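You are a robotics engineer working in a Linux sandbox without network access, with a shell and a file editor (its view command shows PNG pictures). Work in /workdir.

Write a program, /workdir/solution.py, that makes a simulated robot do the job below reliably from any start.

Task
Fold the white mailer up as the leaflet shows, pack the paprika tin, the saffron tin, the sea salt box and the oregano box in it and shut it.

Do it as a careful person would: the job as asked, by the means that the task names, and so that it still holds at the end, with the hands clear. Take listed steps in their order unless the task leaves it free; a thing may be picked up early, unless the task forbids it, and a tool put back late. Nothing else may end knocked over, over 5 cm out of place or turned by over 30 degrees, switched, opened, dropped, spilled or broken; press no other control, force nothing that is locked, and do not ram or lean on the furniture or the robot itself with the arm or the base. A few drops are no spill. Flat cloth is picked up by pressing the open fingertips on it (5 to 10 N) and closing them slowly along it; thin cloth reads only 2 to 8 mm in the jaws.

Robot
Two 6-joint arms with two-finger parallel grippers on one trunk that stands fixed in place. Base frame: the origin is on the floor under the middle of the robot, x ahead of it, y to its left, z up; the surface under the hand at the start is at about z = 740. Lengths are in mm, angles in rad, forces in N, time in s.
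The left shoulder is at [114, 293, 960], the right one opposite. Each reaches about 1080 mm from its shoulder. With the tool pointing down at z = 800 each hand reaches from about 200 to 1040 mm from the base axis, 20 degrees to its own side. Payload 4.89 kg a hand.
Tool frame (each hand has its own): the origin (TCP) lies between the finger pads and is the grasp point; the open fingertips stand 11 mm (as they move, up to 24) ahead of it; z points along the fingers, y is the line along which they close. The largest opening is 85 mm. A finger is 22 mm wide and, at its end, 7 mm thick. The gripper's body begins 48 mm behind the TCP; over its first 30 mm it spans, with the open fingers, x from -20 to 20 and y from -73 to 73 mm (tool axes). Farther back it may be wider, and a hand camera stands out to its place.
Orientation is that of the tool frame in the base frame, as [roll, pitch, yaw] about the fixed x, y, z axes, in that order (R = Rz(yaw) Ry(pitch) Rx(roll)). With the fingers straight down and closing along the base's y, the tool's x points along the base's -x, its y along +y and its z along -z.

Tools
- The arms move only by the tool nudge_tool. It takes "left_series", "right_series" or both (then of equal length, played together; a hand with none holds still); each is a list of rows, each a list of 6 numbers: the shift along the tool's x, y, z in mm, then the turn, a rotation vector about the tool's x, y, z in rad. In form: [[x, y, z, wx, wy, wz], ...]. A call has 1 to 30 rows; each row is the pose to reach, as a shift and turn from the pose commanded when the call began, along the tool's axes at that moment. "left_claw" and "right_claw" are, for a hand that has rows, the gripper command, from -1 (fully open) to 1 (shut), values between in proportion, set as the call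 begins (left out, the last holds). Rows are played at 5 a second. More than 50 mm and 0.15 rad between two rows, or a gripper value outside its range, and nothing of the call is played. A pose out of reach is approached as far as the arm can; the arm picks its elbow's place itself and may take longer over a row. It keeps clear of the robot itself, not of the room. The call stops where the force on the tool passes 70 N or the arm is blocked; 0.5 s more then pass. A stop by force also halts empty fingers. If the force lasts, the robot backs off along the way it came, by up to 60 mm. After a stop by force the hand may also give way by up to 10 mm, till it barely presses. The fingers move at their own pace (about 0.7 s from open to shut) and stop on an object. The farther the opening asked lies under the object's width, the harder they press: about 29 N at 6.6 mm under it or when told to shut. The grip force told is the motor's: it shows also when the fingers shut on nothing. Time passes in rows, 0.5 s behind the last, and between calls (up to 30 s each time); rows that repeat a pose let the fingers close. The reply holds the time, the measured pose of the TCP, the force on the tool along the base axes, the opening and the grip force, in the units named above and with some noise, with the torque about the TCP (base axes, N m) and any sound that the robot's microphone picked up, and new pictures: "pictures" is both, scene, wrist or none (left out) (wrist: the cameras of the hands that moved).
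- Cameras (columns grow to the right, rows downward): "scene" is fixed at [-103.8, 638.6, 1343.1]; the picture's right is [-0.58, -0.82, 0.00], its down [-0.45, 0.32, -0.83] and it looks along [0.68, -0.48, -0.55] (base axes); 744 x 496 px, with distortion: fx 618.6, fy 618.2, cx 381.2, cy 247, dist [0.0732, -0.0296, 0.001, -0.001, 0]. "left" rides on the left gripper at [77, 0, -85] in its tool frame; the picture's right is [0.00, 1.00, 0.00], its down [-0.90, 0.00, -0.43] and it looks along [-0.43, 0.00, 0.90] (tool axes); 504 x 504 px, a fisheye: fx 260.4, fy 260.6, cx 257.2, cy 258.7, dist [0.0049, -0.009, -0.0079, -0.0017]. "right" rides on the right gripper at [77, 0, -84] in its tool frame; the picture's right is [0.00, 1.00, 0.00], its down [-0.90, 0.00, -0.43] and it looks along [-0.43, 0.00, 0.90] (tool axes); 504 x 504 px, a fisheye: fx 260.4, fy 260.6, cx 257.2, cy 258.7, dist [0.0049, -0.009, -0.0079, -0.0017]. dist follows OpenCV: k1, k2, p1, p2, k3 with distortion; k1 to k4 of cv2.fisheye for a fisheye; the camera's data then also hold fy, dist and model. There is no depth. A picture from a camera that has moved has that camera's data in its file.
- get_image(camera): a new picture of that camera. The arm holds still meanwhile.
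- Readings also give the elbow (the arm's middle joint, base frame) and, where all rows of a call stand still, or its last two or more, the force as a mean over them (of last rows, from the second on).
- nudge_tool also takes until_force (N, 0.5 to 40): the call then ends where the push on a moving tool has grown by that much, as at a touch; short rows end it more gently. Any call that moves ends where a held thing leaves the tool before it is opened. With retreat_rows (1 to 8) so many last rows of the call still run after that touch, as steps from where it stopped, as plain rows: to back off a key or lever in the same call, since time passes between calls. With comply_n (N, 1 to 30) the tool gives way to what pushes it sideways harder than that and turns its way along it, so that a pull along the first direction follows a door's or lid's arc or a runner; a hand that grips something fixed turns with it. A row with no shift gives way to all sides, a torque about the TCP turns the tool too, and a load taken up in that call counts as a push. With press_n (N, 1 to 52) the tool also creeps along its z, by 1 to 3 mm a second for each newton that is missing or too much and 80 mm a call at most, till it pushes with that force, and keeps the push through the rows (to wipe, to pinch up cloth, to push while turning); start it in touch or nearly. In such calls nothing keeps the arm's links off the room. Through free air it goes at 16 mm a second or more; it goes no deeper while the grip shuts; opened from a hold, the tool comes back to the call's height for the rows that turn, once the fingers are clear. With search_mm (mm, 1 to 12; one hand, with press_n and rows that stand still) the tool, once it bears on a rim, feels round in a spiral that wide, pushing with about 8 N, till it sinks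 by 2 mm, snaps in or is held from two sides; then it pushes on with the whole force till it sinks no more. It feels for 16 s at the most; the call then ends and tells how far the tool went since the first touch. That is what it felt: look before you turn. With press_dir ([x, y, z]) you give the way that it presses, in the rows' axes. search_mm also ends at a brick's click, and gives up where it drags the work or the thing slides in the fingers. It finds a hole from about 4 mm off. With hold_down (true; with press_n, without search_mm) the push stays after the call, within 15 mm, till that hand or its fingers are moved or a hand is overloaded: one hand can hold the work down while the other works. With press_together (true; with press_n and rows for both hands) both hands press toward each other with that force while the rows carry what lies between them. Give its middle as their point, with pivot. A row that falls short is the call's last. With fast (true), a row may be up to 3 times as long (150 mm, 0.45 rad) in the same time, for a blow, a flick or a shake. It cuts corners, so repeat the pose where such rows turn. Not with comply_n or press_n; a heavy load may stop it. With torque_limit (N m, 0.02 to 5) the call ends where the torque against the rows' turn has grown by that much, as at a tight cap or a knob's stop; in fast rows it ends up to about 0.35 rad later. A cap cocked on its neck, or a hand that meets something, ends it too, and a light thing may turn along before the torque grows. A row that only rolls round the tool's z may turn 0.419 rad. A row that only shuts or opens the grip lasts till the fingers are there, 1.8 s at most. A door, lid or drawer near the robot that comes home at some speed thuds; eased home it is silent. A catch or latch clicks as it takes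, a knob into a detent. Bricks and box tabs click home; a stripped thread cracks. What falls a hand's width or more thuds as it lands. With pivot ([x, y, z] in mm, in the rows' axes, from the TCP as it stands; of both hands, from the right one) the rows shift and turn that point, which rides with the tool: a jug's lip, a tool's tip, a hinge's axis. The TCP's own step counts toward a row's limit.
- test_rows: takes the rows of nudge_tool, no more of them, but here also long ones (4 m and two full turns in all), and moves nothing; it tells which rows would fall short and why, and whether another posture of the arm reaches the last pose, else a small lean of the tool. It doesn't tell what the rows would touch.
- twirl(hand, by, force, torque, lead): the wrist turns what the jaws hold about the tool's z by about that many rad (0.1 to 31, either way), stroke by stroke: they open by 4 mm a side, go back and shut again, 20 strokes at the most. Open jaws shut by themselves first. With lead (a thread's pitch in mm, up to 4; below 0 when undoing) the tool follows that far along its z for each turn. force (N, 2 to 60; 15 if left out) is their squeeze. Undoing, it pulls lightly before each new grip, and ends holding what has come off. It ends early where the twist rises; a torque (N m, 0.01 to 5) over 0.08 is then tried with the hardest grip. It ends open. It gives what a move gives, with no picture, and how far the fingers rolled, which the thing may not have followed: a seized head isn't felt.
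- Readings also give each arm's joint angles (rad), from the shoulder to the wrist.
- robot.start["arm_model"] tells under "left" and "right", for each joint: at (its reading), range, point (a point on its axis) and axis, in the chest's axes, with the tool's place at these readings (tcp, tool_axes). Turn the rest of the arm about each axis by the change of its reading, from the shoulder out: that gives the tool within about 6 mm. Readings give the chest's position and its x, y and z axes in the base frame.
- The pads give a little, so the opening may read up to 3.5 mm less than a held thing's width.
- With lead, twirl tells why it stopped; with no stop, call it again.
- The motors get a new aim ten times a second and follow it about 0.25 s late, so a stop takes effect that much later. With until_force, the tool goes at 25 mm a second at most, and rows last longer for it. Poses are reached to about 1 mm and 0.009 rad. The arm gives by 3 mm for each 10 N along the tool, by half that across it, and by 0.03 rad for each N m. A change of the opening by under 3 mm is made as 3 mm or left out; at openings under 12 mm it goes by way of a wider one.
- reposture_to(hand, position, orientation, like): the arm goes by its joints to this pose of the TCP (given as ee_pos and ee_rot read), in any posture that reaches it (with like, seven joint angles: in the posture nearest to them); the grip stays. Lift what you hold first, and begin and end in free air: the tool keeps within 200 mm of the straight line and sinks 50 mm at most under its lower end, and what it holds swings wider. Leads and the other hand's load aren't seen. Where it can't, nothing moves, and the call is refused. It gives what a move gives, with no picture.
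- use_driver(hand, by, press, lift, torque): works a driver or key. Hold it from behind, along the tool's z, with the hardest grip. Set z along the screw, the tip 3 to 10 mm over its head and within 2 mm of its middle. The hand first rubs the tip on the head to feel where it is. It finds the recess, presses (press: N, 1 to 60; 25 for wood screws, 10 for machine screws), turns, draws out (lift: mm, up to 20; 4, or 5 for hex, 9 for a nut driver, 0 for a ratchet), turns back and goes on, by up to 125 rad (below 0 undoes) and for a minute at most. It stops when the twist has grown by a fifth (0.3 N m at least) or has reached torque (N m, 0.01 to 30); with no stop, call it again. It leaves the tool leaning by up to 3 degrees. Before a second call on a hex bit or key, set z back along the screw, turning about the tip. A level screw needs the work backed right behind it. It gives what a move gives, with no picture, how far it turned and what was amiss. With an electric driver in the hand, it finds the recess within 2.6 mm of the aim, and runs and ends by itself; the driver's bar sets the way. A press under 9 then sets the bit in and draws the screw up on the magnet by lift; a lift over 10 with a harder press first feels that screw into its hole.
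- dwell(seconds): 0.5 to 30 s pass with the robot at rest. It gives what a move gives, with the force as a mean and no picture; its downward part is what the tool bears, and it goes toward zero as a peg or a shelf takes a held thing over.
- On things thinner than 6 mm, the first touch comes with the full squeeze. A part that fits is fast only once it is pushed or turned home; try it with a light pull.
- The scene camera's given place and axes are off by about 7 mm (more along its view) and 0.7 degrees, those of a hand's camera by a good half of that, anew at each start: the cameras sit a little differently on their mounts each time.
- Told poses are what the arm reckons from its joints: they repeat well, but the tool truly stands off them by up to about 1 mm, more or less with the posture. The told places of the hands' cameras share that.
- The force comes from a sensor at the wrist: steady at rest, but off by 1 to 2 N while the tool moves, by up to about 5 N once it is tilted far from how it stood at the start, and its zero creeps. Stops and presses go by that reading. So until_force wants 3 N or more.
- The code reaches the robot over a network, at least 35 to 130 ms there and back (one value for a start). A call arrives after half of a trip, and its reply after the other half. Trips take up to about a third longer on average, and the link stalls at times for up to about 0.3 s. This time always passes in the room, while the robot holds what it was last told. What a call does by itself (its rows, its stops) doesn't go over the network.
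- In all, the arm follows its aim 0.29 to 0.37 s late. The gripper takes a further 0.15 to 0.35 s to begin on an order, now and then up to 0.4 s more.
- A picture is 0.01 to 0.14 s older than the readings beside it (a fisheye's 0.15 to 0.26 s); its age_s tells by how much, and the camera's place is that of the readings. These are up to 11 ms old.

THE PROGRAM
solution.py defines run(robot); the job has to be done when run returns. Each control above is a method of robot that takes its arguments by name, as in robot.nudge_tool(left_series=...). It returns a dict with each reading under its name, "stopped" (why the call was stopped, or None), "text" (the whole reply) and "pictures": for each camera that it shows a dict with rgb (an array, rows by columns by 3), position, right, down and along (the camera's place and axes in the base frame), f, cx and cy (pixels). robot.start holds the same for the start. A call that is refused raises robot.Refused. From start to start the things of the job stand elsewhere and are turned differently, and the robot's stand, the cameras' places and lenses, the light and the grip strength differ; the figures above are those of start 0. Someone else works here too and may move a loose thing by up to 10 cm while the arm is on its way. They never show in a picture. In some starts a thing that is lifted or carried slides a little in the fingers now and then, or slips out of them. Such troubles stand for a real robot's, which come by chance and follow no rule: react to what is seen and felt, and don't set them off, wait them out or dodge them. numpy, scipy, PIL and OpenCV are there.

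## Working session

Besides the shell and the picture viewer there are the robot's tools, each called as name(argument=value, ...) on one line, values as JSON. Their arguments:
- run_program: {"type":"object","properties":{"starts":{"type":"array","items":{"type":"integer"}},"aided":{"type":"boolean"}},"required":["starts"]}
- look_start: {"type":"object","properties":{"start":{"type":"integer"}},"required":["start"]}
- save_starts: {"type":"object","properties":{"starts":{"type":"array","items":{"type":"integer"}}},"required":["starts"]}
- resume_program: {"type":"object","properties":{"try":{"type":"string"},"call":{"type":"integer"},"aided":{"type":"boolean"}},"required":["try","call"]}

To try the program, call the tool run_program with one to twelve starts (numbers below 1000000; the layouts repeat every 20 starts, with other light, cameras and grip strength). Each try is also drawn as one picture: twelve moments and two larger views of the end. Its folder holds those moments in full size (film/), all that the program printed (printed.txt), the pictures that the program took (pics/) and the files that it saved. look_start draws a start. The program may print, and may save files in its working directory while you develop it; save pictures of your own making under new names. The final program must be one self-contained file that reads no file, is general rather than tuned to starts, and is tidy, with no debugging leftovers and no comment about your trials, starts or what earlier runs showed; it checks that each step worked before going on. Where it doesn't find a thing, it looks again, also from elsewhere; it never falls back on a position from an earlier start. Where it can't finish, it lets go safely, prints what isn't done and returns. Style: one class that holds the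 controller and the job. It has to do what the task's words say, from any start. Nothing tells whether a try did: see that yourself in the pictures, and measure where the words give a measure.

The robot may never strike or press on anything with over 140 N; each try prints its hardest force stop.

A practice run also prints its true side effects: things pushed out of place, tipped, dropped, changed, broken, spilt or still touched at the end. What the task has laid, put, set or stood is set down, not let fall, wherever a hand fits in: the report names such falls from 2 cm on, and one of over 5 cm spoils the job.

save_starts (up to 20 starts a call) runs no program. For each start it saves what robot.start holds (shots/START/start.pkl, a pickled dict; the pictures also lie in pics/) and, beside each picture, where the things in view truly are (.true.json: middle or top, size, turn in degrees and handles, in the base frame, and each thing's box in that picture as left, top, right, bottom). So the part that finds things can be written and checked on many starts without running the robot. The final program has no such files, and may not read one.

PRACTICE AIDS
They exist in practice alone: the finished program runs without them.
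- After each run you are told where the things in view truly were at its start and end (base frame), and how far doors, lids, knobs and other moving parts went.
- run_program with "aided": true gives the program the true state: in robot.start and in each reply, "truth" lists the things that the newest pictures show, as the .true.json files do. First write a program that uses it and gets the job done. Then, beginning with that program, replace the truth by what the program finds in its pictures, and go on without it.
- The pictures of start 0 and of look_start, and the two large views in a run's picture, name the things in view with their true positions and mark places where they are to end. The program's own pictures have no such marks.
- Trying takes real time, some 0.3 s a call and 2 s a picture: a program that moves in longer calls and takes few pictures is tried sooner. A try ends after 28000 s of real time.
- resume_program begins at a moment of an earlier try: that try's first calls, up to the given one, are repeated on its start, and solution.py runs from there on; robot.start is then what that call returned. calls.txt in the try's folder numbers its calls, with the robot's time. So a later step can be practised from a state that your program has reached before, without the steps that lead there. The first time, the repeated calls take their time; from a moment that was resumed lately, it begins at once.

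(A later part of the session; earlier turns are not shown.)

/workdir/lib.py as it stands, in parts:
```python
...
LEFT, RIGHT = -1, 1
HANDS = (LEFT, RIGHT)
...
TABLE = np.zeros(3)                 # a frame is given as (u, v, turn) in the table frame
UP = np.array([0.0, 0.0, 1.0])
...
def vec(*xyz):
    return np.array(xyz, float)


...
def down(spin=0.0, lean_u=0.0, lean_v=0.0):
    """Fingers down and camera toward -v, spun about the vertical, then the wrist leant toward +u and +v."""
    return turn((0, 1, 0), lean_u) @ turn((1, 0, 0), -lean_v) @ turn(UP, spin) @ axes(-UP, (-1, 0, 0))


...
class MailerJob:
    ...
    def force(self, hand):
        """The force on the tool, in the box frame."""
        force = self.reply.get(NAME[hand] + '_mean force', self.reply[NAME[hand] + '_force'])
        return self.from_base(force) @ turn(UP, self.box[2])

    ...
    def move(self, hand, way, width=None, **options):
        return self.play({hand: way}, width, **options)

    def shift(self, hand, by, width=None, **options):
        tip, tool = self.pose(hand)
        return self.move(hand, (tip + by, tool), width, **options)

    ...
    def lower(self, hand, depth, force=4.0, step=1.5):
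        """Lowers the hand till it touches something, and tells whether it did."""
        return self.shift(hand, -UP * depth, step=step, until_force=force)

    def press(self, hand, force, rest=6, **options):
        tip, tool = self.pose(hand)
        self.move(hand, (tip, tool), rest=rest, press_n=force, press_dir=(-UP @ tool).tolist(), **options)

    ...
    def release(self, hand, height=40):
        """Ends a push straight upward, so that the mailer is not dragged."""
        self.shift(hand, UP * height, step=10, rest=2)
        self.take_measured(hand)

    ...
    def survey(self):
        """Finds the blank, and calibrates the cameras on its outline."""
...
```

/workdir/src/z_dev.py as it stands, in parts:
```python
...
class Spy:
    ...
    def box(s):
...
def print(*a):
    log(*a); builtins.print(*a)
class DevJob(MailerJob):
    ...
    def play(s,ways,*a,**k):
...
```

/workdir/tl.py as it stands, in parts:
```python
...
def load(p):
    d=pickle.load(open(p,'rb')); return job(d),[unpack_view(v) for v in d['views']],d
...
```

```bash
cd /workdir && cat src/g_shut.py src/h_work.py src/z_dev.py mk2.sh blob.py v/ed.py
```

```text
    # ------------------------------------------------------------------ packing

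    def put_in(self, hand, name):
        """Carries a thing low around the open lid, lifts it over the side wall and sets it down in its place."""
        _, width, _, u, layer = THINGS[name]
        level, over = CARD + 18.5 * layer, GRIP_HEIGHT + 69
        tip, tool = self.pose(hand)
        aside = hand * max(hand * tip[0], 225)
        way = [(vec(aside, *tip[1:]), tool)] if tip[1] > 0 else []
        if not self.carry(hand, way + [(vec(hand * 225, 0, tip[2]), down())]):
            return False
        self.glance(-hand)
        if not self.carry(hand, [(vec(*p), down()) for p in ((hand * 165, 0, tip[2]), (hand * 135, 0, over), (u, 0, over))]):
            return False
        if not self.carry(hand, [(vec(u, 0, level + GRIP_HEIGHT + 12), down())], step=10):
            return False
        self.set_down(hand, width, 18)
        return True

    def lies_packed(self, hand, name):
        """Looks into the mailer; tells whether the thing lies in its place."""
        u, layer = THINGS[name][3:]
        self.move(hand, (vec(u, 0, 115), down()), 60, rest=3)
        seen = self.spot([self.snap(hand)], self.box, CARD + 18.5 * layer).get(name)
        if seen is not None:
            self.things[name] = seen
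            du, dv, _ = from_table(self.box, (*seen[:2], 0)) - (u, 0, 0)
            return abs(du) < 9 and abs(dv) < 10 and abs(wrap(seen[2] - self.box[2], 180)) < 15
        return False

    def pack(self, name):
        for _ in range(8):
            hand = self.hand_for(name)
            self.stand_by(-hand)
            if self.free_grip(name, lengthwise=False) is None:
                self.park(name, self.around_tray(self.box))
            elif self.pick(hand, name, lengthwise=False):
                if not self.put_in(hand, name):
                    self.let_go(hand, THINGS[name][1] + 6)
                    self.shift(hand, UP * 120)
                if self.lies_packed(hand, name):
                    self.packed.append(name)
                    return
                self.find(name)
        raise Trouble(f'the {name} could not be packed')

    # ------------------------------------------------------------------ shutting

    def crease_wings(self):
        """Pinches both wings and turns them in, then squeezes each against the lid so that it stays square."""
        lid = dict(self.angles)
        now = {s: lid['wing', s] for s in HANDS}

        def tool(s, slant):
            return axes((-s * cos(slant), -sin(slant), 0), (0, 0, s))

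        def pinch(s, a, back=0):
            return on_panel(('wing', s), {**lid, ('wing', s): a}, vec(s * 104, 166, CARD / 2) - tool(s, 80)[:, 2] * back, tool(s, 80))

        def astride(s, u, lift, v=160):
            return on_panel('lid', lid, (s * u, v, CARD / 2 + lift), tool(s, 55))

        def both(way, width=None, **options):
            self.play({s: way(s) for s in HANDS}, width, **options)

        both(lambda s: [(vec(s * 130, 50, 240), down(s * 90)), pinch(s, now[s], 60)], 24)
        both(lambda s: pinch(s, now[s]), step=12)
        both(lambda s: pinch(s, now[s]), 0, rest=5)
        both(lambda s: [pinch(s, a) for a in np.linspace(now[s], 105, 12)[1:]], rest=6)
        both(lambda s: [pinch(s, a) for a in steps(105, 58, 10)])
        both(lambda s: pinch(s, 58), 20, rest=4)
        both(lambda s: pinch(s, 58, 50), step=12)
        both(lambda s: [astride(s, 135, 7, 215), astride(s, 125, 7)], 30)
        both(lambda s: astride(s, 62, 7), step=6)
        for width, lift in ((20, 5), (7, 2)):
            both(lambda s: astride(s, 60, lift), width, rest=8)
        both(lambda s: astride(s, 60, 7), 34, rest=4)
        both(lambda s: astride(s, 125, 7), step=8)
        both(lambda s: (vec(s * 170, 50, 230), down(s * 90, s * 20, 10)))

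    def fold_wings(self):
        wings = [('wing', s) for s in HANDS]
        self.look(HANDS)
        for _ in range(3):
            self.crease_wings()
            self.look(HANDS, dict.fromkeys(wings, 93), dict.fromkeys(wings, (0, 110)))
            if all(self.angles[wing] > 83 for wing in wings):
                self.loose -= set(wings)
                return
        raise Trouble('the wings of the lid would not stay in')

    def crease_flap(self):
        """Pinches the tuck flap and turns it past square."""
        lid, now, tool = self.angles['lid'], self.angles['flap'], axes((0, -1, 0), -UP)

        def at(a, back=0):
            return on_panel('flap', {**self.angles, 'lid': lid - (a - now) / 13.5, 'flap': a}, (-15, 224.2 + back, CARD / 2), tool)

        self.move(LEFT, [(vec(-60, 40, 270), down(-90)), at(now, 70)], 24)
        self.move(LEFT, at(now), step=12)
        self.grip(LEFT, 0, rest=5)
        self.move(LEFT, [at(a) for a in steps(now, 108, 10)], rest=4)
        self.move(LEFT, [at(a) for a in steps(108, 58, 10)])
        self.grip(LEFT, 22)
        self.move(LEFT, at(58, 55), step=12)

    def fold_flap(self):
        self.hold(RIGHT, (76, -22, 61), down(90, 30), 30)
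        for _ in range(3):
            self.crease_flap()
            self.look([LEFT], {'flap': 55}, {'flap': (0, 80)})
            if self.angles['flap'] > 42:
                return
        raise Trouble('the tuck flap would not stay folded')

    @staticmethod
    def finger_on(name, angles, v, lean, width, side, gap=0):
        """The pose of jaws, open along v, whose front (side -1) or rear (side 1) finger bears on a panel's outside."""
        tool = down(-90, 0, lean)
        point, panel = on_panel(name, {'back': 90, **angles}, (0, v, 0))
        away, out = -panel[:, 2], side * vec(0, cos(lean), -sin(lean))
        return point - out * width / 2 + away * (gap - min(0, 7 * out @ away, (14 * out - 8 * tool[:, 2]) @ away)), tool

    def by_flap(self, lid, gap=0):
        """The front finger on the flap draws the lid over."""
        flap = np.interp(lid, (-30, 0, 14, 34), (55, 62, 69, 85))
        return self.finger_on('flap', {'lid': lid, 'flap': flap}, 232, np.interp(lid, (-30, 0, 34), (30, 22, 2)), 44, -1, gap)

    def by_corner(self, lid, width=36, reach=27):
        """One finger drives the lid while the other keeps the flap bent enough to pass behind the front wall."""
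        flap = np.interp(lid, (34, 45, 55, 62, 70), (85, 98, 110, 112, 108))
        along_lid, along_flap = vec(sin(lid), -cos(lid)), vec(-sin(lid + flap), cos(lid + flap))
        front = reach + CARD / 2 * sin(flap / 2) / cos(flap / 2)
        foot = along_lid @ along_flap * front
        span = along_lid * (foot + np.sqrt(foot ** 2 - front ** 2 + width ** 2)) - along_flap * front
        lean = -np.degrees(np.arctan2(span[1], span[0]))
        point, tool = self.finger_on('flap', {'lid': lid, 'flap': flap}, 204.2 + reach, lean, width, -1)
        return point + (0, 5, 0), tool

    def tuck(self):
        """Draws the lid over and leads its flap in behind the front wall, with the other hand behind the box."""
        point, tool = self.by_flap(-30, 15)
        self.move(LEFT, [(vec(-40, 20, 260), down(-90)), (point + (0, -10, 55), tool), (point, tool)], 44)
        self.move(LEFT, [self.by_flap(a) for a in steps(-35, 14, 6)], step=12)
        self.release(RIGHT)
        self.move(RIGHT, self.aim((0, 0, 40), 340, 80, 55))
        self.move(LEFT, [self.by_flap(a) for a in steps(14, 34, 5)], step=8, rest=2)
        self.angles.update(lid=31, flap=84)
        if not self.measure([self.snap(s) for s in HANDS], {'lid': (-30, 40)}) or self.angles['lid'] < 22:
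            raise Trouble('the lid did not come over')
        tool = down(90, 15, 35)
        self.move(RIGHT, [(vec(150, 70, 160), down(90, 25, 10))] + [(vec(*p), tool) for p in ((60, 100, 110), (0, 80, 50), (0, 66, 40))])
        self.move(RIGHT, (vec(0, 53, 40), tool), step=2, rest=2)
        self.nudge_box(0, -3)                                   # it now lies against that finger
        self.move(LEFT, self.by_corner(34), 36, rest=3)
        self.move(LEFT, [self.by_corner(a) for a in steps(34, 69, 4)], step=5)
        self.move(LEFT, [self.finger_on('lid', {'lid': a}, 168.6, lean, 36, 1)
                         for a, lean in ((71, -20), (73, -5), (76, 0), (80, 0), (85, 5), (90, 5))], step=3)
        self.press(LEFT, 8, rest=10)
        home = self.tip(LEFT)[2] < 57.5
        self.release(LEFT, 80)
        self.move(RIGHT, [(vec(0, 85, 55), tool), (vec(60, 100, 130), tool)])
        return home

    def shut(self):
        self.fold_wings()
        self.fold_flap()
        home = self.tuck()
        self.loose.clear()
        self.look(HANDS, {'lid': 91, 'flap': 88}, cases=[{'lid': a, 'flap': b} for a in range(-30, 80, 4) for b in (45, 60, 100)])
        if not home or self.angles['lid'] < 83:
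            raise Trouble('the flap did not go in')

    # ------------------------------------------------------------------ the job

    def pack_all(self):
        for name in THINGS:
            self.pack(name)

    def retire(self):
        """Sets down what is held, lets go of the mailer and lifts both hands clear."""
        for hand in HANDS:
            try:
                self.take_measured(hand)
                if hand == self.laden:
                    self.set_down(hand, self.opening(hand), self.pose(hand)[0][2])
                self.grip(hand, min(85, self.opening(hand) + 12))
                self.release(hand, max(10, 220 - self.pose(hand)[0][2]))
            except Trouble as trouble:
                print(f'The {NAME[hand]} hand could not be lifted clear: {trouble}.')

    def work(self):
        jobs = [('finding the blank', self.survey), ('making room', self.make_room),
                ('the front wall', self.fold_front), ('the back wall', self.fold_back),
                ('the ears and side strips', self.fold_sides), ('locking the side walls', self.lock_sides),
                ('packing', self.pack_all), ('shutting the lid', self.shut)]
        for number, (_, job) in enumerate(jobs):
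            try:
                job()
            except Trouble as trouble:
                print(f'Stopped: {trouble}. Not done: {", ".join(name for name, _ in jobs[number:])}.')
                self.retire()
                return
        print('The mailer is folded, packed and shut.')

import pickle, time, traceback
SH={'left inner wall':('inner',-1),'left wall top':('top',-1),'left outer wall':('outer',-1),'right inner wall':('inner',1),'right wall top':('top',1),'right outer wall':('outer',1),'front wall':'front','back wall':'back','lid':'lid','tuck flap':'flap','left front ear':('front ear',-1),'right front ear':('front ear',1),'left back ear':('back ear',-1),'right back ear':('back ear',1),'left lid wing':('wing',-1),'right lid wing':('wing',1)}
def short(n): return {'front':'F','back':'B','lid':'lid','flap':'T','floor':'fl'}[n] if isinstance(n,str) else 'LR'[n[1]>0]+{'inner':'i','top':'t','outer':'o','front ear':'Fe','back ear':'Be','wing':'w'}[n[0]]
class Spy:
    def __init__(s,robot): s.r=robot; s.start=robot.start; s.Refused=robot.Refused; s.T={}; s.n=0; s.fresh={}; s.note(robot.start)
    def note(s,rep):
        t=rep.get('truth')
        if t:
            for x in (t['things'] if isinstance(t,dict) else t): s.T[x['name']]=x; s.fresh[x['name']]=x
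        return rep
    def __getattr__(s,k):
        def f(**kw):
            s.n+=1
            if k=='nudge_tool': s.fresh={}
            return s.note(getattr(s.r,k)(**kw))
        return f
    def angles(s): return {SH[n[13:]]:x['now'] for n,x in s.fresh.items() if n[13:] in SH}
    def box(s):
        b=s.fresh.get('white mailer')
        if not b: return None
        A=[(0,0)];Q=[b['centre'][:2]]; ang=s.angles(); pl=fold(ang)
        for n,k in SH.items():
            if k not in ang: continue
            par,p,_,_=PANELS[k]; p=vec(*p,1.35)
            if k[0][-3:]=='ear': p[1]=78.4*(1 if k[0][0]=='b' else -1)
            if k[0]=='wing': p[1]=152
            q=par
            while q in ang: q=PANELS[q][0]
            if q!='floor': continue
            A.append((pl[par][0]@p+pl[par][1])[:2]); Q.append(s.fresh['white mailer '+n]['pivot'][:2])
        A=np.array(A,float);Q=np.array(Q,float); Q=np.c_[-Q[:,1],Q[:,0]]; a=A-A.mean(0); c=Q-Q.mean(0); y0=b['yaw']+90
        H=a.T@c+1e4*np.array([[cos(y0),sin(y0)],[0,0]]); y=np.degrees(np.arctan2(H[0,1]-H[1,0],H[0,0]+H[1,1]))
        return np.r_[Q.mean(0)-turn(UP,y)[:2,:2]@A.mean(0),y]
def pack_view(v): return {k:(x.astype(np.uint8) if k=='rgb' else x) for k,x in v.items() if k!='light'}
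def unpack_view(v):
    v=dict(v); v['rgb']=v['rgb'].astype(np.float32); v['light']=cv2.GaussianBlur(v['rgb']@PALE,(0,0),.6); return v
import os,builtins
def log(*a):
    with open('log.txt','a') as f: builtins.print(*a,file=f)
def print(*a):
    log(*a); builtins.print(*a)
class DevJob(MailerJob):
    trace=(); peek=()
    def __init__(s,robot):
        super().__init__(Spy(robot)); s.k=0; s.t0=time.time(); s.last=''
    STATE=('mount','white','box','angles','loose','things','packed','on_table','to_leaflet','width','tcp','tool')
    def state(s): return pickle.loads(pickle.dumps({k:getattr(s,k) for k in s.STATE}))
    def mark(s,tag):
        log(f'== {tag} call {s.robot.n} t={s.reply["time_s"]:.0f} real={time.time()-s.t0:.0f}'); builtins.print(f'={tag}:{s.robot.n}',end=' '); pickle.dump(dict(s.state(),n=s.robot.n),open(f'state_{tag}.pkl','wb'))
    def restore(s,blob):
        import zlib,base64
        d=pickle.loads(zlib.decompress(base64.b64decode(blob))); s.robot.n=d.pop('n'); s.__dict__.update(d); return s
    def who(s): return '/'.join(f.name for f in traceback.extract_stack()[:-2] if f.name in MailerJob.__dict__ and f.name not in('look','move','measure','work'))[-28:]
    def measure(s,views,scans=None,cases=()):
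        st=s.state(); ok=super().measure(views,scans,cases); A=s.robot.angles(); b=s.robot.box(); s.k+=1
        pickle.dump(dict(st,on_table=None,to_leaflet=None,views=[pack_view(v) for v in views],scans=scans,cases=cases,A=A,tb=b,who=s.who()),open(f'm{s.robot.n:03d}.pkl','wb'))
        o=f'{s.robot.n} {s.who()} q={s.agreement(views):.2f} box={s.box[0]:.0f},{s.box[1]:.0f},{s.box[2]:.0f}'
        if b is not None and max(abs(s.box-b)*[1,1,2])>1.2: o+=' ERR'+str(np.round(s.box-b,1))
        new={}
        for n in PANELS:
            if n in s.loose or n in A and abs(A[n]-s.angles[n])>3:
                new[n]=round(s.angles[n]); bad=n in A and abs(A[n]-s.angles[n])>3
                if bad or abs(new[n]-getattr(s,'old',{}).get(n,0))>2: o+=f' {short(n)}={new[n]}'+(f'({A[n]:.0f})' if bad else '')
        s.old=new
        loud=not ok or s.agreement(views)<.55 or b is not None and max(abs(s.box-b)*[1,1,2])>2.6 or any(abs(A[n]-s.angles[n])>(5 if n in (scans or {}) or n=='lid' else 14) for n in A)
        (print if loud else log)(o); return ok
    def pick(s,hand,name,*a,**k):
        r=super().pick(hand,name,*a,**k); (log if r else print)(s.robot.n,s.who(),'pick',name,r,np.round(s.things[name]),round(s.opening(hand),1)); return r
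    def map_table(s,views):
        pickle.dump(dict(views=[pack_view(v) for v in views],T=s.robot.T,box=s.box,mount=s.mount,white=s.white),open('survey.pkl','wb')); super().map_table(views)
    def lies_packed(s,hand,name):
        r=super().lies_packed(hand,name); t=s.robot.fresh.get(name); (log if r else print)(s.robot.n,'packed',name,r,np.round(from_table(s.box,(*s.things[name][:2],0))[:2]),round(s.things[name][2]-s.box[2]),t and (np.round(from_table(s.box,s.from_base(t['centre'],True))),round(t['yaw']))); return r
    def play(s,ways,*a,**k):
        r=super().play(ways,*a,**k); stop=s.reply['stopped']
        if stop and 'as much as was asked' not in stop: (log if 'roll_side' in s.who() and 'held thing' in stop else print)(s.robot.n,s.who(),'STOP',stop[:100])
        for l in s.reply['text'].split('\n'):
            if l.startswith('heard') or 'short' in l: (log if 'click' in l else print)(s.robot.n,s.who(),l[:150])
        if any(w in s.who() for w in s.trace):
            if s.peek: s.robot.get_image(camera=NAME[list(ways)[0]])
            print('  ',s.robot.n,s.who()[-14:],*[f"{NAME[h][0]} {','.join(f'{x:.1f}' for x in s.tip(h))} F {','.join(f'{x:.1f}' for x in s.force(h))} w{s.opening(h):.0f}" for h in ways],*[f'{short(n)}={v:.0f}' for n,v in s.robot.angles().items() if short(n) in s.peek])
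        for h in ways:
            e=np.linalg.norm(s.measured(h)[0]-s.tcp[h]); f=s.force(h)
            if (e>7 and 'release' not in s.who()) or np.linalg.norm(f)>(48 if 'press_n' in k else 26): print(s.robot.n,s.who(),'OFF',NAME[h],round(e,1),np.round(s.tip(h)),np.round(f))
        return r
    def stages(s,first=None,last=None):
        S=[('survey',s.survey),('room',s.make_room),('front',s.fold_front),('back',s.fold_back),('sides',s.fold_sides),('lock',s.lock_sides),('pack',s.pack_all),('shut',s.shut)]
        N=[n for n,_ in S]
        try:
            for n,f in S[N.index(first or N[0]):N.index(last or N[-1])+1]:
                f(); s.mark(n)
        except Exception as e:
            print('FAILED',s.robot.n,traceback.format_exc()[-500:] if not isinstance(e,Trouble) else e)
            for c in ('scene','left','right'): s.robot.get_image(camera=c)
            print({short(k):round(v) for k,v in s.robot.angles().items()}); s.retire()
#!/bin/bash
cd /workdir; cat src/[a-y]_*.py src/z_dev.py > lib.py; cat lib.py - > solution.py
"""blob.py run file  -> prints BLOB=... for a resume at that state (measure dumps are re-measured)"""
import sys,zlib,base64
from tl import *
run,f=sys.argv[1:3]; run=glob.glob(f'runs/{run}*')[0]; d=pickle.load(open(f'{run}/{f}.pkl','rb'))
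if 'views' in d:
    j=MailerJob.__new__(MailerJob); j.__dict__.update(d); j.measure([unpack_view(v) for v in d['views']],d['scans'],d.get('cases',()))
    d={k:getattr(j,k) for k in DevJob.STATE}; d['n']=int(f[1:])
if d['on_table'] is None:
    r=pickle.load(open(glob.glob(f'runs/{sys.argv[3]}*/state_room.pkl')[0] if len(sys.argv)>3 else f'{run}/state_room.pkl','rb')); d.update(on_table=r['on_table'],to_leaflet=r['to_leaflet'])
for k in ('on_table','to_leaflet'): d[k]=d[k].round().astype(np.float32)
print("BLOB=%r"%base64.b64encode(zlib.compress(pickle.dumps(d))).decode()); print('call',d['n'],file=sys.stderr)
def sub(p,a,b,n=1):
    s=open(p).read(); assert a in s,(p,a); open(p,'w').write(s.replace(a,b) if n==0 else s.replace(a,b,n))
def between(p,a,b,new):
    s=open(p).read(); i=s.index(a); k=s.index(b,i) if b else len(s); open(p,'w').write(s[:i]+new+s[k:])
A='src/a_head.py'; B='src/b_move.py'; C='src/c_see.py'; D='src/d_survey.py'; E='src/e_things.py'; F='src/f_fold.py'; G='src/g_shut.py'; H='src/h_work.py'; Z='src/z_dev.py'
```

```bash
cd /workdir && ls runs | tail -8; ls runs/056*; cat runs/056_start1/log.txt | tail -30; sed -n 36,60p runs/056_start1/calls.txt | cut -c1-200; cat tl.py; ls shots | head -30
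```

```text
050_start0
051_start0
052_start0
053_start0
054_start0
055_start0
056_start1
056_start3
runs/056_start1:
calls.txt
film
film.png
log.txt
m043.pkl
m053.pkl
m056.pkl
m059.pkl
m062.pkl
pics
printed.txt
solution.py
state_survey.pkl
survey.pkl

runs/056_start3:
calls.txt
film
film.png
log.txt
m034.pkl
pics
printed.txt
solution.py
state_survey.pkl
survey.pkl
== survey call 18 t=16 real=31
25 make_room/park pick oregano box True [-233.  587.   -3.] 39.1
36 make_room/park pick paprika tin True [-182.  454.  -47.] 40.1
43 make_room q=1.00 box=-11,506,-72
53 make_room q=0.02 box=0,520,-0 ERR[17.7  1.9 47.2]
56 make_room q=0.03 box=0,520,-0 ERR[17.9  1.9 47.1]
59 make_room q=0.03 box=0,520,-0 ERR[17.9  1.9 47.1]
62 make_room q=0.03 box=0,520,-0 ERR[17.8  1.9 47.2]
FAILED 62 the mailer was lost from sight
{'LFe': 0, 'Rw': 1, 'RBe': 1, 'F': 0, 'Lo': 0, 'Lt': 0, 'lid': 0, 'B': 0, 'Ro': 0, 'Li': 0}
36 56.6 s nudge_tool
37 59.1 s nudge_tool
38 61.1 s nudge_tool
39 62.9 s nudge_tool
40 64.8 s nudge_tool
41 68.7 s nudge_tool
42 68.7 s get_image
43 68.8 s get_image
44 73.1 s nudge_tool
45 74.8 s nudge_tool
46 77.5 s nudge_tool
47 80.0 s nudge_tool
48 86.7 s nudge_tool
49 88.6 s nudge_tool
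50 90.5 s nudge_tool
51 94.8 s nudge_tool
52 94.8 s get_image
53 94.9 s get_image
54 99.8 s nudge_tool
55 99.9 s get_image
56 100.0 s get_image
57 103.3 s nudge_tool
58 103.3 s get_image
59 103.4 s get_image
60 107.4 s nudge_tool
from lib import *
import glob,warnings
warnings.simplefilter('ignore')
def job(d):
    j=MailerJob.__new__(MailerJob); j.box=d['box'].copy(); j.mount=dict(d['mount']); j.white=d['white']; j.angles=dict(d.get('angles',FLAT)); j.things={}; return j
def load(p):
    d=pickle.load(open(p,'rb')); return job(d),[unpack_view(v) for v in d['views']],d
def top(a): return np.ascontiguousarray(np.swapaxes(a,0,1)[::-1])
0
1
10
11
12
13
14
15
16
17
18
19
2
3
4
5
6
7
8
9
```

look_start(start=1)

```text
time_s: 0.0
left_ee_pos: [687.7, 293.1, 979.6]
left_ee_rot: [-3.142, 0.0, -3.14]
left_force: [0.0, 0.0, 0.0]
left_wrist_torque: [0.0, 0.0, 0.0]
left_width: 85.3
left_grip_force: 0.1
left_joint angles: [-0.012, 0.38, 0.0, 1.538, 1.918, 1.571, -0.01]
left_elbow: [218.0, 415.0, 1355.2]
right_ee_pos: [656.5, -369.0, 1062.4]
right_ee_rot: [-3.141, 0.0, 3.14]
right_force: [0.0, 0.0, 0.0]
right_wrist_torque: [0.0, 0.0, 0.0]
right_width: 85.3
right_grip_force: 0.0
right_joint angles: [-0.14, 0.232, 0.0, 1.517, 1.749, 1.571, -0.14]
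right_elbow: [158.1, -426.9, 1373.9]
chest position: [0.0, 0.1, 959.9]
chest axes: [[1.0, 0.0, 0.0], [0.0, 1.0, 0.0], [0.0, 0.0, 1.0]]
pictures: runs/057_start1/pics/000_scene.png, runs/057_start1/pics/000_right.png, runs/057_start1/pics/000_left.png
```

View /workdir/runs/057_start1/pics/000_scene.png

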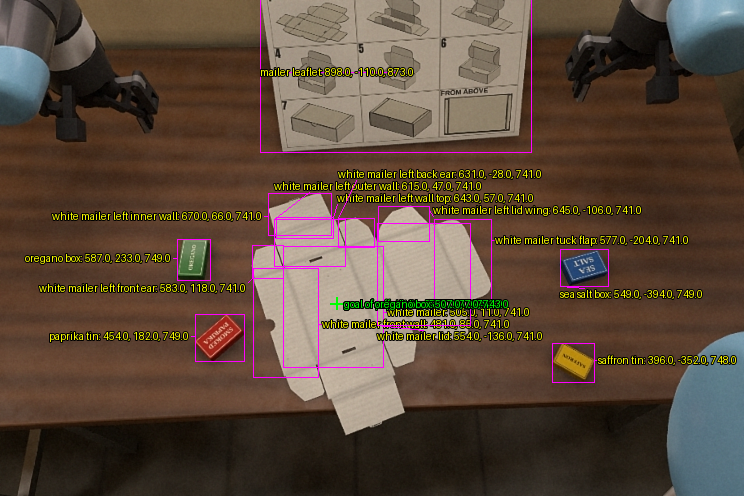

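```bash
cd /workdir && python3 - <<'EOF'
import json,glob
for s in range(20):
    f=sorted(glob.glob(f'shots/{s}/**/*scene*.true.json',recursive=True))
    d=json.load(open(f[0])); T={x['name']:x for x in (d['things'] if isinstance(d,dict) else d)}
    b=T.get('white mailer'); 
    o=f"{s:2d} blank u={-b['centre'][1]:.0f} v={b['centre'][0]:.0f} turn={(b['yaw']+90+180)%360-180:.0f} |"
    for n,x in T.items():
        if not n.startswith('white mailer'): o+=f" {n[:4]}({-x['centre'][1]:.0f},{x['centre'][0]:.0f})"
    print(o)
EOF
```

```text
 0 blank u=-108 v=468 turn=-6 | papr(-433,585) saff(94,560) sea (170,543) oreg(-443,397)
 1 blank u=-11 v=505 turn=-72 | papr(-182,454) saff(352,396) sea (394,549) oreg(-233,587) mail(110,898)
 2 blank u=63 v=476 turn=-57 | papr(-169,609) saff(370,421) sea (235,375) oreg(-177,341)
 3 blank u=101 v=526 turn=142 | papr(-283,316) saff(370,347) sea (383,472) oreg(-238,538)
 4 blank u=97 v=483 turn=32 | papr(-173,514) saff(323,390) sea (319,639) oreg(-314,467)
 5 blank u=52 v=484 turn=-15 | papr(-355,471) saff(334,396) sea (296,498) oreg(-182,620)
 6 blank u=-165 v=510 turn=-3 | papr(-343,683) saff(145,511) sea (286,588) oreg(-418,519) mail(-219,886)
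 7 blank u=-24 v=652 turn=-9 | papr(-337,540) saff(232,654) sea (342,507) oreg(-389,683)
 8 blank u=50 v=484 turn=-41 | papr(-63,327) saff(327,309) sea (240,321) oreg(-167,398)
 9 blank u=-98 v=537 turn=-4 | papr(-457,496) saff(190,468) sea (163,644) oreg(-428,632)
10 blank u=-51 v=475 turn=-25 | papr(-439,383) saff(283,430) sea (190,556) oreg(-326,462) mail(-32,846)
11 blank u=33 v=418 turn=3 | papr(-220,329) saff(361,467) sea (259,577) oreg(-227,440)
12 blank u=1 v=411 turn=25 | papr(-258,500) saff(295,495) sea (248,402) oreg(-322,629) mail(117,854)
13 blank u=-11 v=554 turn=10 | papr(-277,562) saff(158,785) sea (345,536) oreg(-426,537)
14 blank u=-42 v=474 turn=34 | papr(-309,372) saff(258,506) sea (207,386) oreg(-307,513) mail(77,842)
15 blank u=85 v=459 turn=4 | papr(-190,491) saff(343,552) sea (267,590) oreg(-147,670)
16 blank u=-82 v=439 turn=-20 | papr(-422,380) saff(214,345) sea (151,625) oreg(-385,509)
17 blank u=10 v=417 turn=-7 | papr(-223,515) saff(234,512) sea (267,352) oreg(-269,386)
18 blank u=-29 v=403 turn=-17 | papr(-223,345) saff(268,552) sea (196,601) oreg(-362,415) mail(104,803)
19 blank u=2 v=527 turn=61 | papr(-342,578) saff(227,398) sea (185,523) oreg(-386,477)
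```

```bash
cd /workdir && grep -h "make_room" runs/0[345]*_start0/printed.txt runs/0[345]*_start0/log.txt 2>/dev/null | sort | uniq -c | sort -rn | head -12; cat runs/056_start3/log.txt | cut -c1-220; python3 - <<'EOF'
from tl import *
d=pickle.load(open('runs/056_start1/survey.pkl','rb'))
print([k for k in d['T']]); print(d['T']['white mailer']); print(d['T']['white mailer lid'])
EOF
```

```text
      1 61 make_room q=1.00 box=-10,460,-1
      1 52 make_room q=1.00 box=-32,463,-3
      1 43 make_room q=0.99 box=-108,469,-6
      1 36 make_room/park pick saffron tin True [ 91. 559. -85.] 36.0
      1 25 make_room/park pick sea salt box True [169. 544.   0.] 40.0
== survey call 18 t=17 real=32
19 make_room/park/stand_by right hand out of reach, approached as far as the arm can: row 16 (row 16: joint 3 at its end (1 is at the shoulder); short by 14.0 mm and 0.087 rad)
19 make_room/park/stand_by OFF right 62.7 [120. -36. 252.] [-1.  0. -0.]
25 make_room/park pick oregano box True [-237.  538.  -67.] 39.2
26 make_room/park/carry STOP stopped in row 12 (left hand): the held thing left the tool; the commanded pose is now the measured 
29 make_room/park/find/overview right hand out of reach, approached as far as the arm can: row 1 (row 1: joint 6 at its end (1 is at the shoulder); short by 5.0 mm and 0.052 rad)
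29 make_room/park/find/overview OFF left 218.9 [314. 190.  83.] [ 0.  0. -0.]
29 make_room/park/find/overview OFF right 254.2 [111. -33. 252.] [ 0. -0.  0.]
32 make_room/overview OFF left 218.4 [340. 140.  83.] [ 0.  0. -0.]
32 make_room/overview OFF right 199.6 [ 70. -15. 287.] [-0. -0. -1.]
34 make_room q=1.00 box=102,527,143
35 make_room/slide right hand out of reach, approached as far as the arm can: row 1 (row 1: joint 6 at its end (1 is at the shoulder); short by 15.0 mm and 0.122 rad)
35 make_room/slide OFF left 300.4 [319. 138.  70.] [-0. -0.  0.]
35 make_room/slide OFF right 193.2 [ 70. -14. 287.] [-0. -0. -0.]
FAILED 36 the arm was stopped: stopped in row 4 (left hand): the force on the tool passed its limit at 70 N (the readings are from after the stop); the commanded pose is now the measured one
{'Ri': 0, 'Rw': 0, 'RBe': 0, 'Rt': 0, 'Ro': 0, 'RFe': 0, 'F': 0, 'B': 0, 'lid': 0, 'Lo': 0}
['white mailer', 'paprika tin', 'white mailer inside', 'saffron tin', 'sea salt box', 'oregano box', 'white mailer left front ear', 'white mailer left inner wall', 'white mailer left wall top', 'white mailer left outer wall', 'white mailer tuck flap', 'white mailer front wall', 'white mailer left back ear', 'white mailer lid', 'white mailer left lid wing', 'mailer leaflet', 'white mailer right lid wing', 'white mailer back wall', 'white mailer right back ear', 'white mailer right front ear', 'white mailer right outer wall', 'white mailer right wall top', 'white mailer right inner wall']
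{'name': 'white mailer', 'centre': [505.0, 11.0, 741.0], 'size': [176.0, 103.0, 3.0], 'yaw': -162.0, 'tilt': 0, 'foot_top_z': [740.0, 743.0]}
{'name': 'white mailer lid', 'centre': [554.0, -136.0, 741.0], 'moves': 'turns', 'axis': [-0.95, -0.32, 0.0], 'pivot': [538.0, -88.0, 741.0], 'now': -0.0, 'shut_open': [90.0, 0.0]}
```

```bash
cd /workdir && ./mk2.sh <<'EOF'
def run(robot):
    j=DevJob(robot)
    def truth(tag):
        j.robot.fresh={}; j.robot.get_image(camera='scene'); b=j.robot.box()
        if b is None: print(tag,'unseen'); return
        print(tag,np.round(b,1),'d',np.round(b-j.box,1)); j.box=b
    j.play({s:(vec(s*300,500,250),down()) for s in HANDS},0,frame=TABLE)
    truth('start')
    def drag(tag,tool,width,force,d):
        p=vec(0,20,0)
        j.move(RIGHT,[(p+UP*z,tool) for z in (100,12)],width,rest=4); f0=j.force(RIGHT)
        j.lower(RIGHT,16); j.press(RIGHT,force)
        out=[]
        for k in range(3):
            j.shift(RIGHT,vec(*d,0)/3,step=2,rest=0); f=j.force(RIGHT)-f0; out.append(np.round(f,1))
        j.release(RIGHT,60); j.move(RIGHT,(vec(300,0,200),down()))
        print(tag,*out); truth(tag)
    drag('vert shut 8N along y',down(),0,8,(30,0))
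    drag('vert shut 8N along x',down(),0,8,(0,-30))
    drag('vert open 8N',down(),60,8,(-30,0))
    drag('vert open 20N',down(),60,20,(0,30))
    drag('lean about y 8N',down(0,0,15),0,8,(30,0))
    drag('lean about x 8N',down(0,15,0),0,8,(-30,0))
EOF
```

```text
(no output)
```

run_program(starts=[13], aided=true)

```text
start 13: the program crashed; ended at 72 s after 34 calls; force stops 1, the hardest at 70 N; side effects: kit box is still touched; picture: runs/058_start13/film.png
truly, at the start (base frame, mm): white mailer middle [554.0, 11.0, 741.0], turned -80.0 degrees; paprika tin middle [562.0, 277.0, 749.0], turned 56.0 degrees; white mailer inside top [558.0, 12.0, 743.0], turned -80.0 degrees; saffron tin middle [785.0, -158.0, 748.0], turned -69.0 degrees; sea salt box middle [536.0, -345.0, 749.0], turned -167.0 degrees; oregano box middle [537.0, 426.0, 749.0], turned -129.0 degrees; white mailer left inner wall middle [524.0, 183.0, 741.0], turned to -0.0 degrees (shut 90.0, open 0.0); white mailer left wall top middle [529.0, 154.0, 741.0], turned to -0.0 degrees (shut 90.0, open 0.0); white mailer right inner wall middle [585.0, -160.0, 741.0], turned to -0.0 degrees (shut 90.0, open 0.0); white mailer right wall top middle [580.0, -131.0, 741.0], turned to -0.0 degrees (shut 90.0, open 0.0); white mailer left outer wall middle [534.0, 125.0, 741.0], turned to -0.0 degrees (shut 90.0, open 0.0); white mailer left back ear middle [611.0, 130.0, 741.0], turned to 0.0 degrees (shut 90.0, open 0.0); white mailer right back ear middle [648.0, -81.0, 741.0], turned to 0.0 degrees (shut 90.0, open 0.0); white mailer right outer wall middle [574.0, -102.0, 741.0], turned to -0.0 degrees (shut 90.0, open 0.0); white mailer right lid wing middle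 [724.0, -56.0, 741.0], turned to 0.0 degrees (shut 90.0, open 0.0); white mailer left front ear middle [460.0, 104.0, 741.0], turned to -0.0 degrees (shut 90.0, open 0.0)
truly, at the end (base frame, mm): white mailer middle [548.0, 9.0, 741.0], turned -80.0 degrees; paprika tin middle [562.0, 277.0, 749.0], turned 56.0 degrees; white mailer inside top [552.0, 10.0, 743.0], turned -80.0 degrees; saffron tin middle [785.0, -158.0, 748.0], turned -69.0 degrees; sea salt box middle [536.0, -345.0, 749.0], turned -167.0 degrees; oregano box middle [537.0, 426.0, 749.0], turned -129.0 degrees; white mailer back wall middle [625.0, 23.0, 742.0], turned to 0.0 degrees (shut 90.0, open 0.0); white mailer front wall middle [471.0, -5.0, 742.0], turned to 0.1 degrees (shut 90.0, open 0.0); white mailer right outer wall middle [568.0, -104.0, 742.0], turned to 0.3 degrees (shut 90.0, open 0.0); white mailer left outer wall middle [527.0, 122.0, 742.0], turned to 0.2 degrees (shut 90.0, open 0.0); white mailer right back ear middle [642.0, -83.0, 742.0], turned to 0.2 degrees (shut 90.0, open 0.0); white mailer left back ear middle [604.0, 128.0, 742.0], turned to 0.1 degrees (shut 90.0, open 0.0); white mailer lid middle [700.0, 36.0, 742.0], turned to -0.0 degrees (shut 90.0, open 0.0); white mailer right front ear middle [491.0, -110.0, 742.0], turned to 0.1 degrees (shut 90.0, open 0.0); white mailer left front ear middle [453.0, 101.0, 742.0], turned to 0.1 degrees (shut 90.0, open 0.0); white mailer right wall top middle [573.0, -133.0, 742.0], turned to -0.0 degrees (shut 90.0, open 0.0)
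truly, parts that move: white mailer left inner wall turns from 90 (shut) to 0 (open) degrees: -0 at the start, -0 to -0 on the way, -0 at the end; white mailer left wall top turns from 90 (shut) to 0 (open) degrees: -0 at the start, -0 to -0 on the way, -0 at the end; white mailer right inner wall turns from 90 (shut) to 0 (open) degrees: -0 at the start, -0 to -0 on the way, -0 at the end; white mailer right wall top turns from 90 (shut) to 0 (open) degrees: -0 at the start, -0 to -0 on the way, -0 at the end; white mailer left outer wall turns from 90 (shut) to 0 (open) degrees: -0 at the start, -0 to 0.2 on the way, 0.2 at the end; white mailer left back ear turns from 90 (shut) to 0 (open) degrees: 0 at the start, 0 to 0.1 on the way, 0.1 at the end; white mailer right back ear turns from 90 (shut) to 0 (open) degrees: 0 at the start, 0 to 0.2 on the way, 0.2 at the end; white mailer right outer wall turns from 90 (shut) to 0 (open) degrees: -0 at the start, -0 to 0.3 on the way, 0.3 at the end
start [-11.1 554.3  10.1] d [-11.1 554.3  10.1]
vert shut 8N along y [-2.4 -0.1  7.3] [-2.7 -0.5  8.2] [-2.5 -1.6  8.8]
vert shut 8N along y [  2.  557.9  10.4] d [13.1  3.6  0.3]
vert shut 8N along x [0.1 3.6 5.2] [0.5 2.6 5.1] [1.4 2.2 6.3]
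vert shut 8N along x [  3.9 546.1  10.4] d [  1.9 -11.7   0. ]
vert open 8N [ 1.2 -1.3  6.6] [ 3.4 -1.7  7. ] [ 3.  -1.4  9.2]
vert open 8N [ -8.1 544.3  10.2] d [-12.   -1.9  -0.2]
Traceback (most recent call last):
  File "solution.py", line 1462, in run
    drag('vert open 20N',down(),60,20,(0,30))
    ~~~~^^^^^^^^^^^^^^^^^^^^^^^^^^^^^^^^^^^^^
  File "solution.py", line 1456, in drag
    j.shift(RIGHT,vec(*d,0)/3,step=2,rest=0); f=j.force(RIGHT)-f0; out.append(np.round(f,1))
    ~~~~~~~^^^^^^^^^^^^^^^^^^^^^^^^^^^^^^^^^
  File "solution.py", line 321, in shift
    return self.move(hand, (tip + by, tool), width, **options)
           ~~~~~~~~~^^^^^^^^^^^^^^^^^^^^^^^^^^^^^^^^^^^^^^^^^^
  File "solution.py", line 317, in move
    return self.play({hand: way}, width, **options)
           ~~~~~~~~~^^^^^^^^^^^^^^^^^^^^^^^^^^^^^^^
  File "solution.py", line 1421, in play
    r=super().play(ways,*a,**k); stop=s.reply['stopped']
  File "solution.py", line 313, in play
    raise Trouble(f'the arm was stopped: {stop}')
<run_path>.Trouble: the arm was stopped: stopped in row 5 (right hand): the force on the tool passed its limit at 70 N (the readings are from after the stop); the commanded pose is now the measured one
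```

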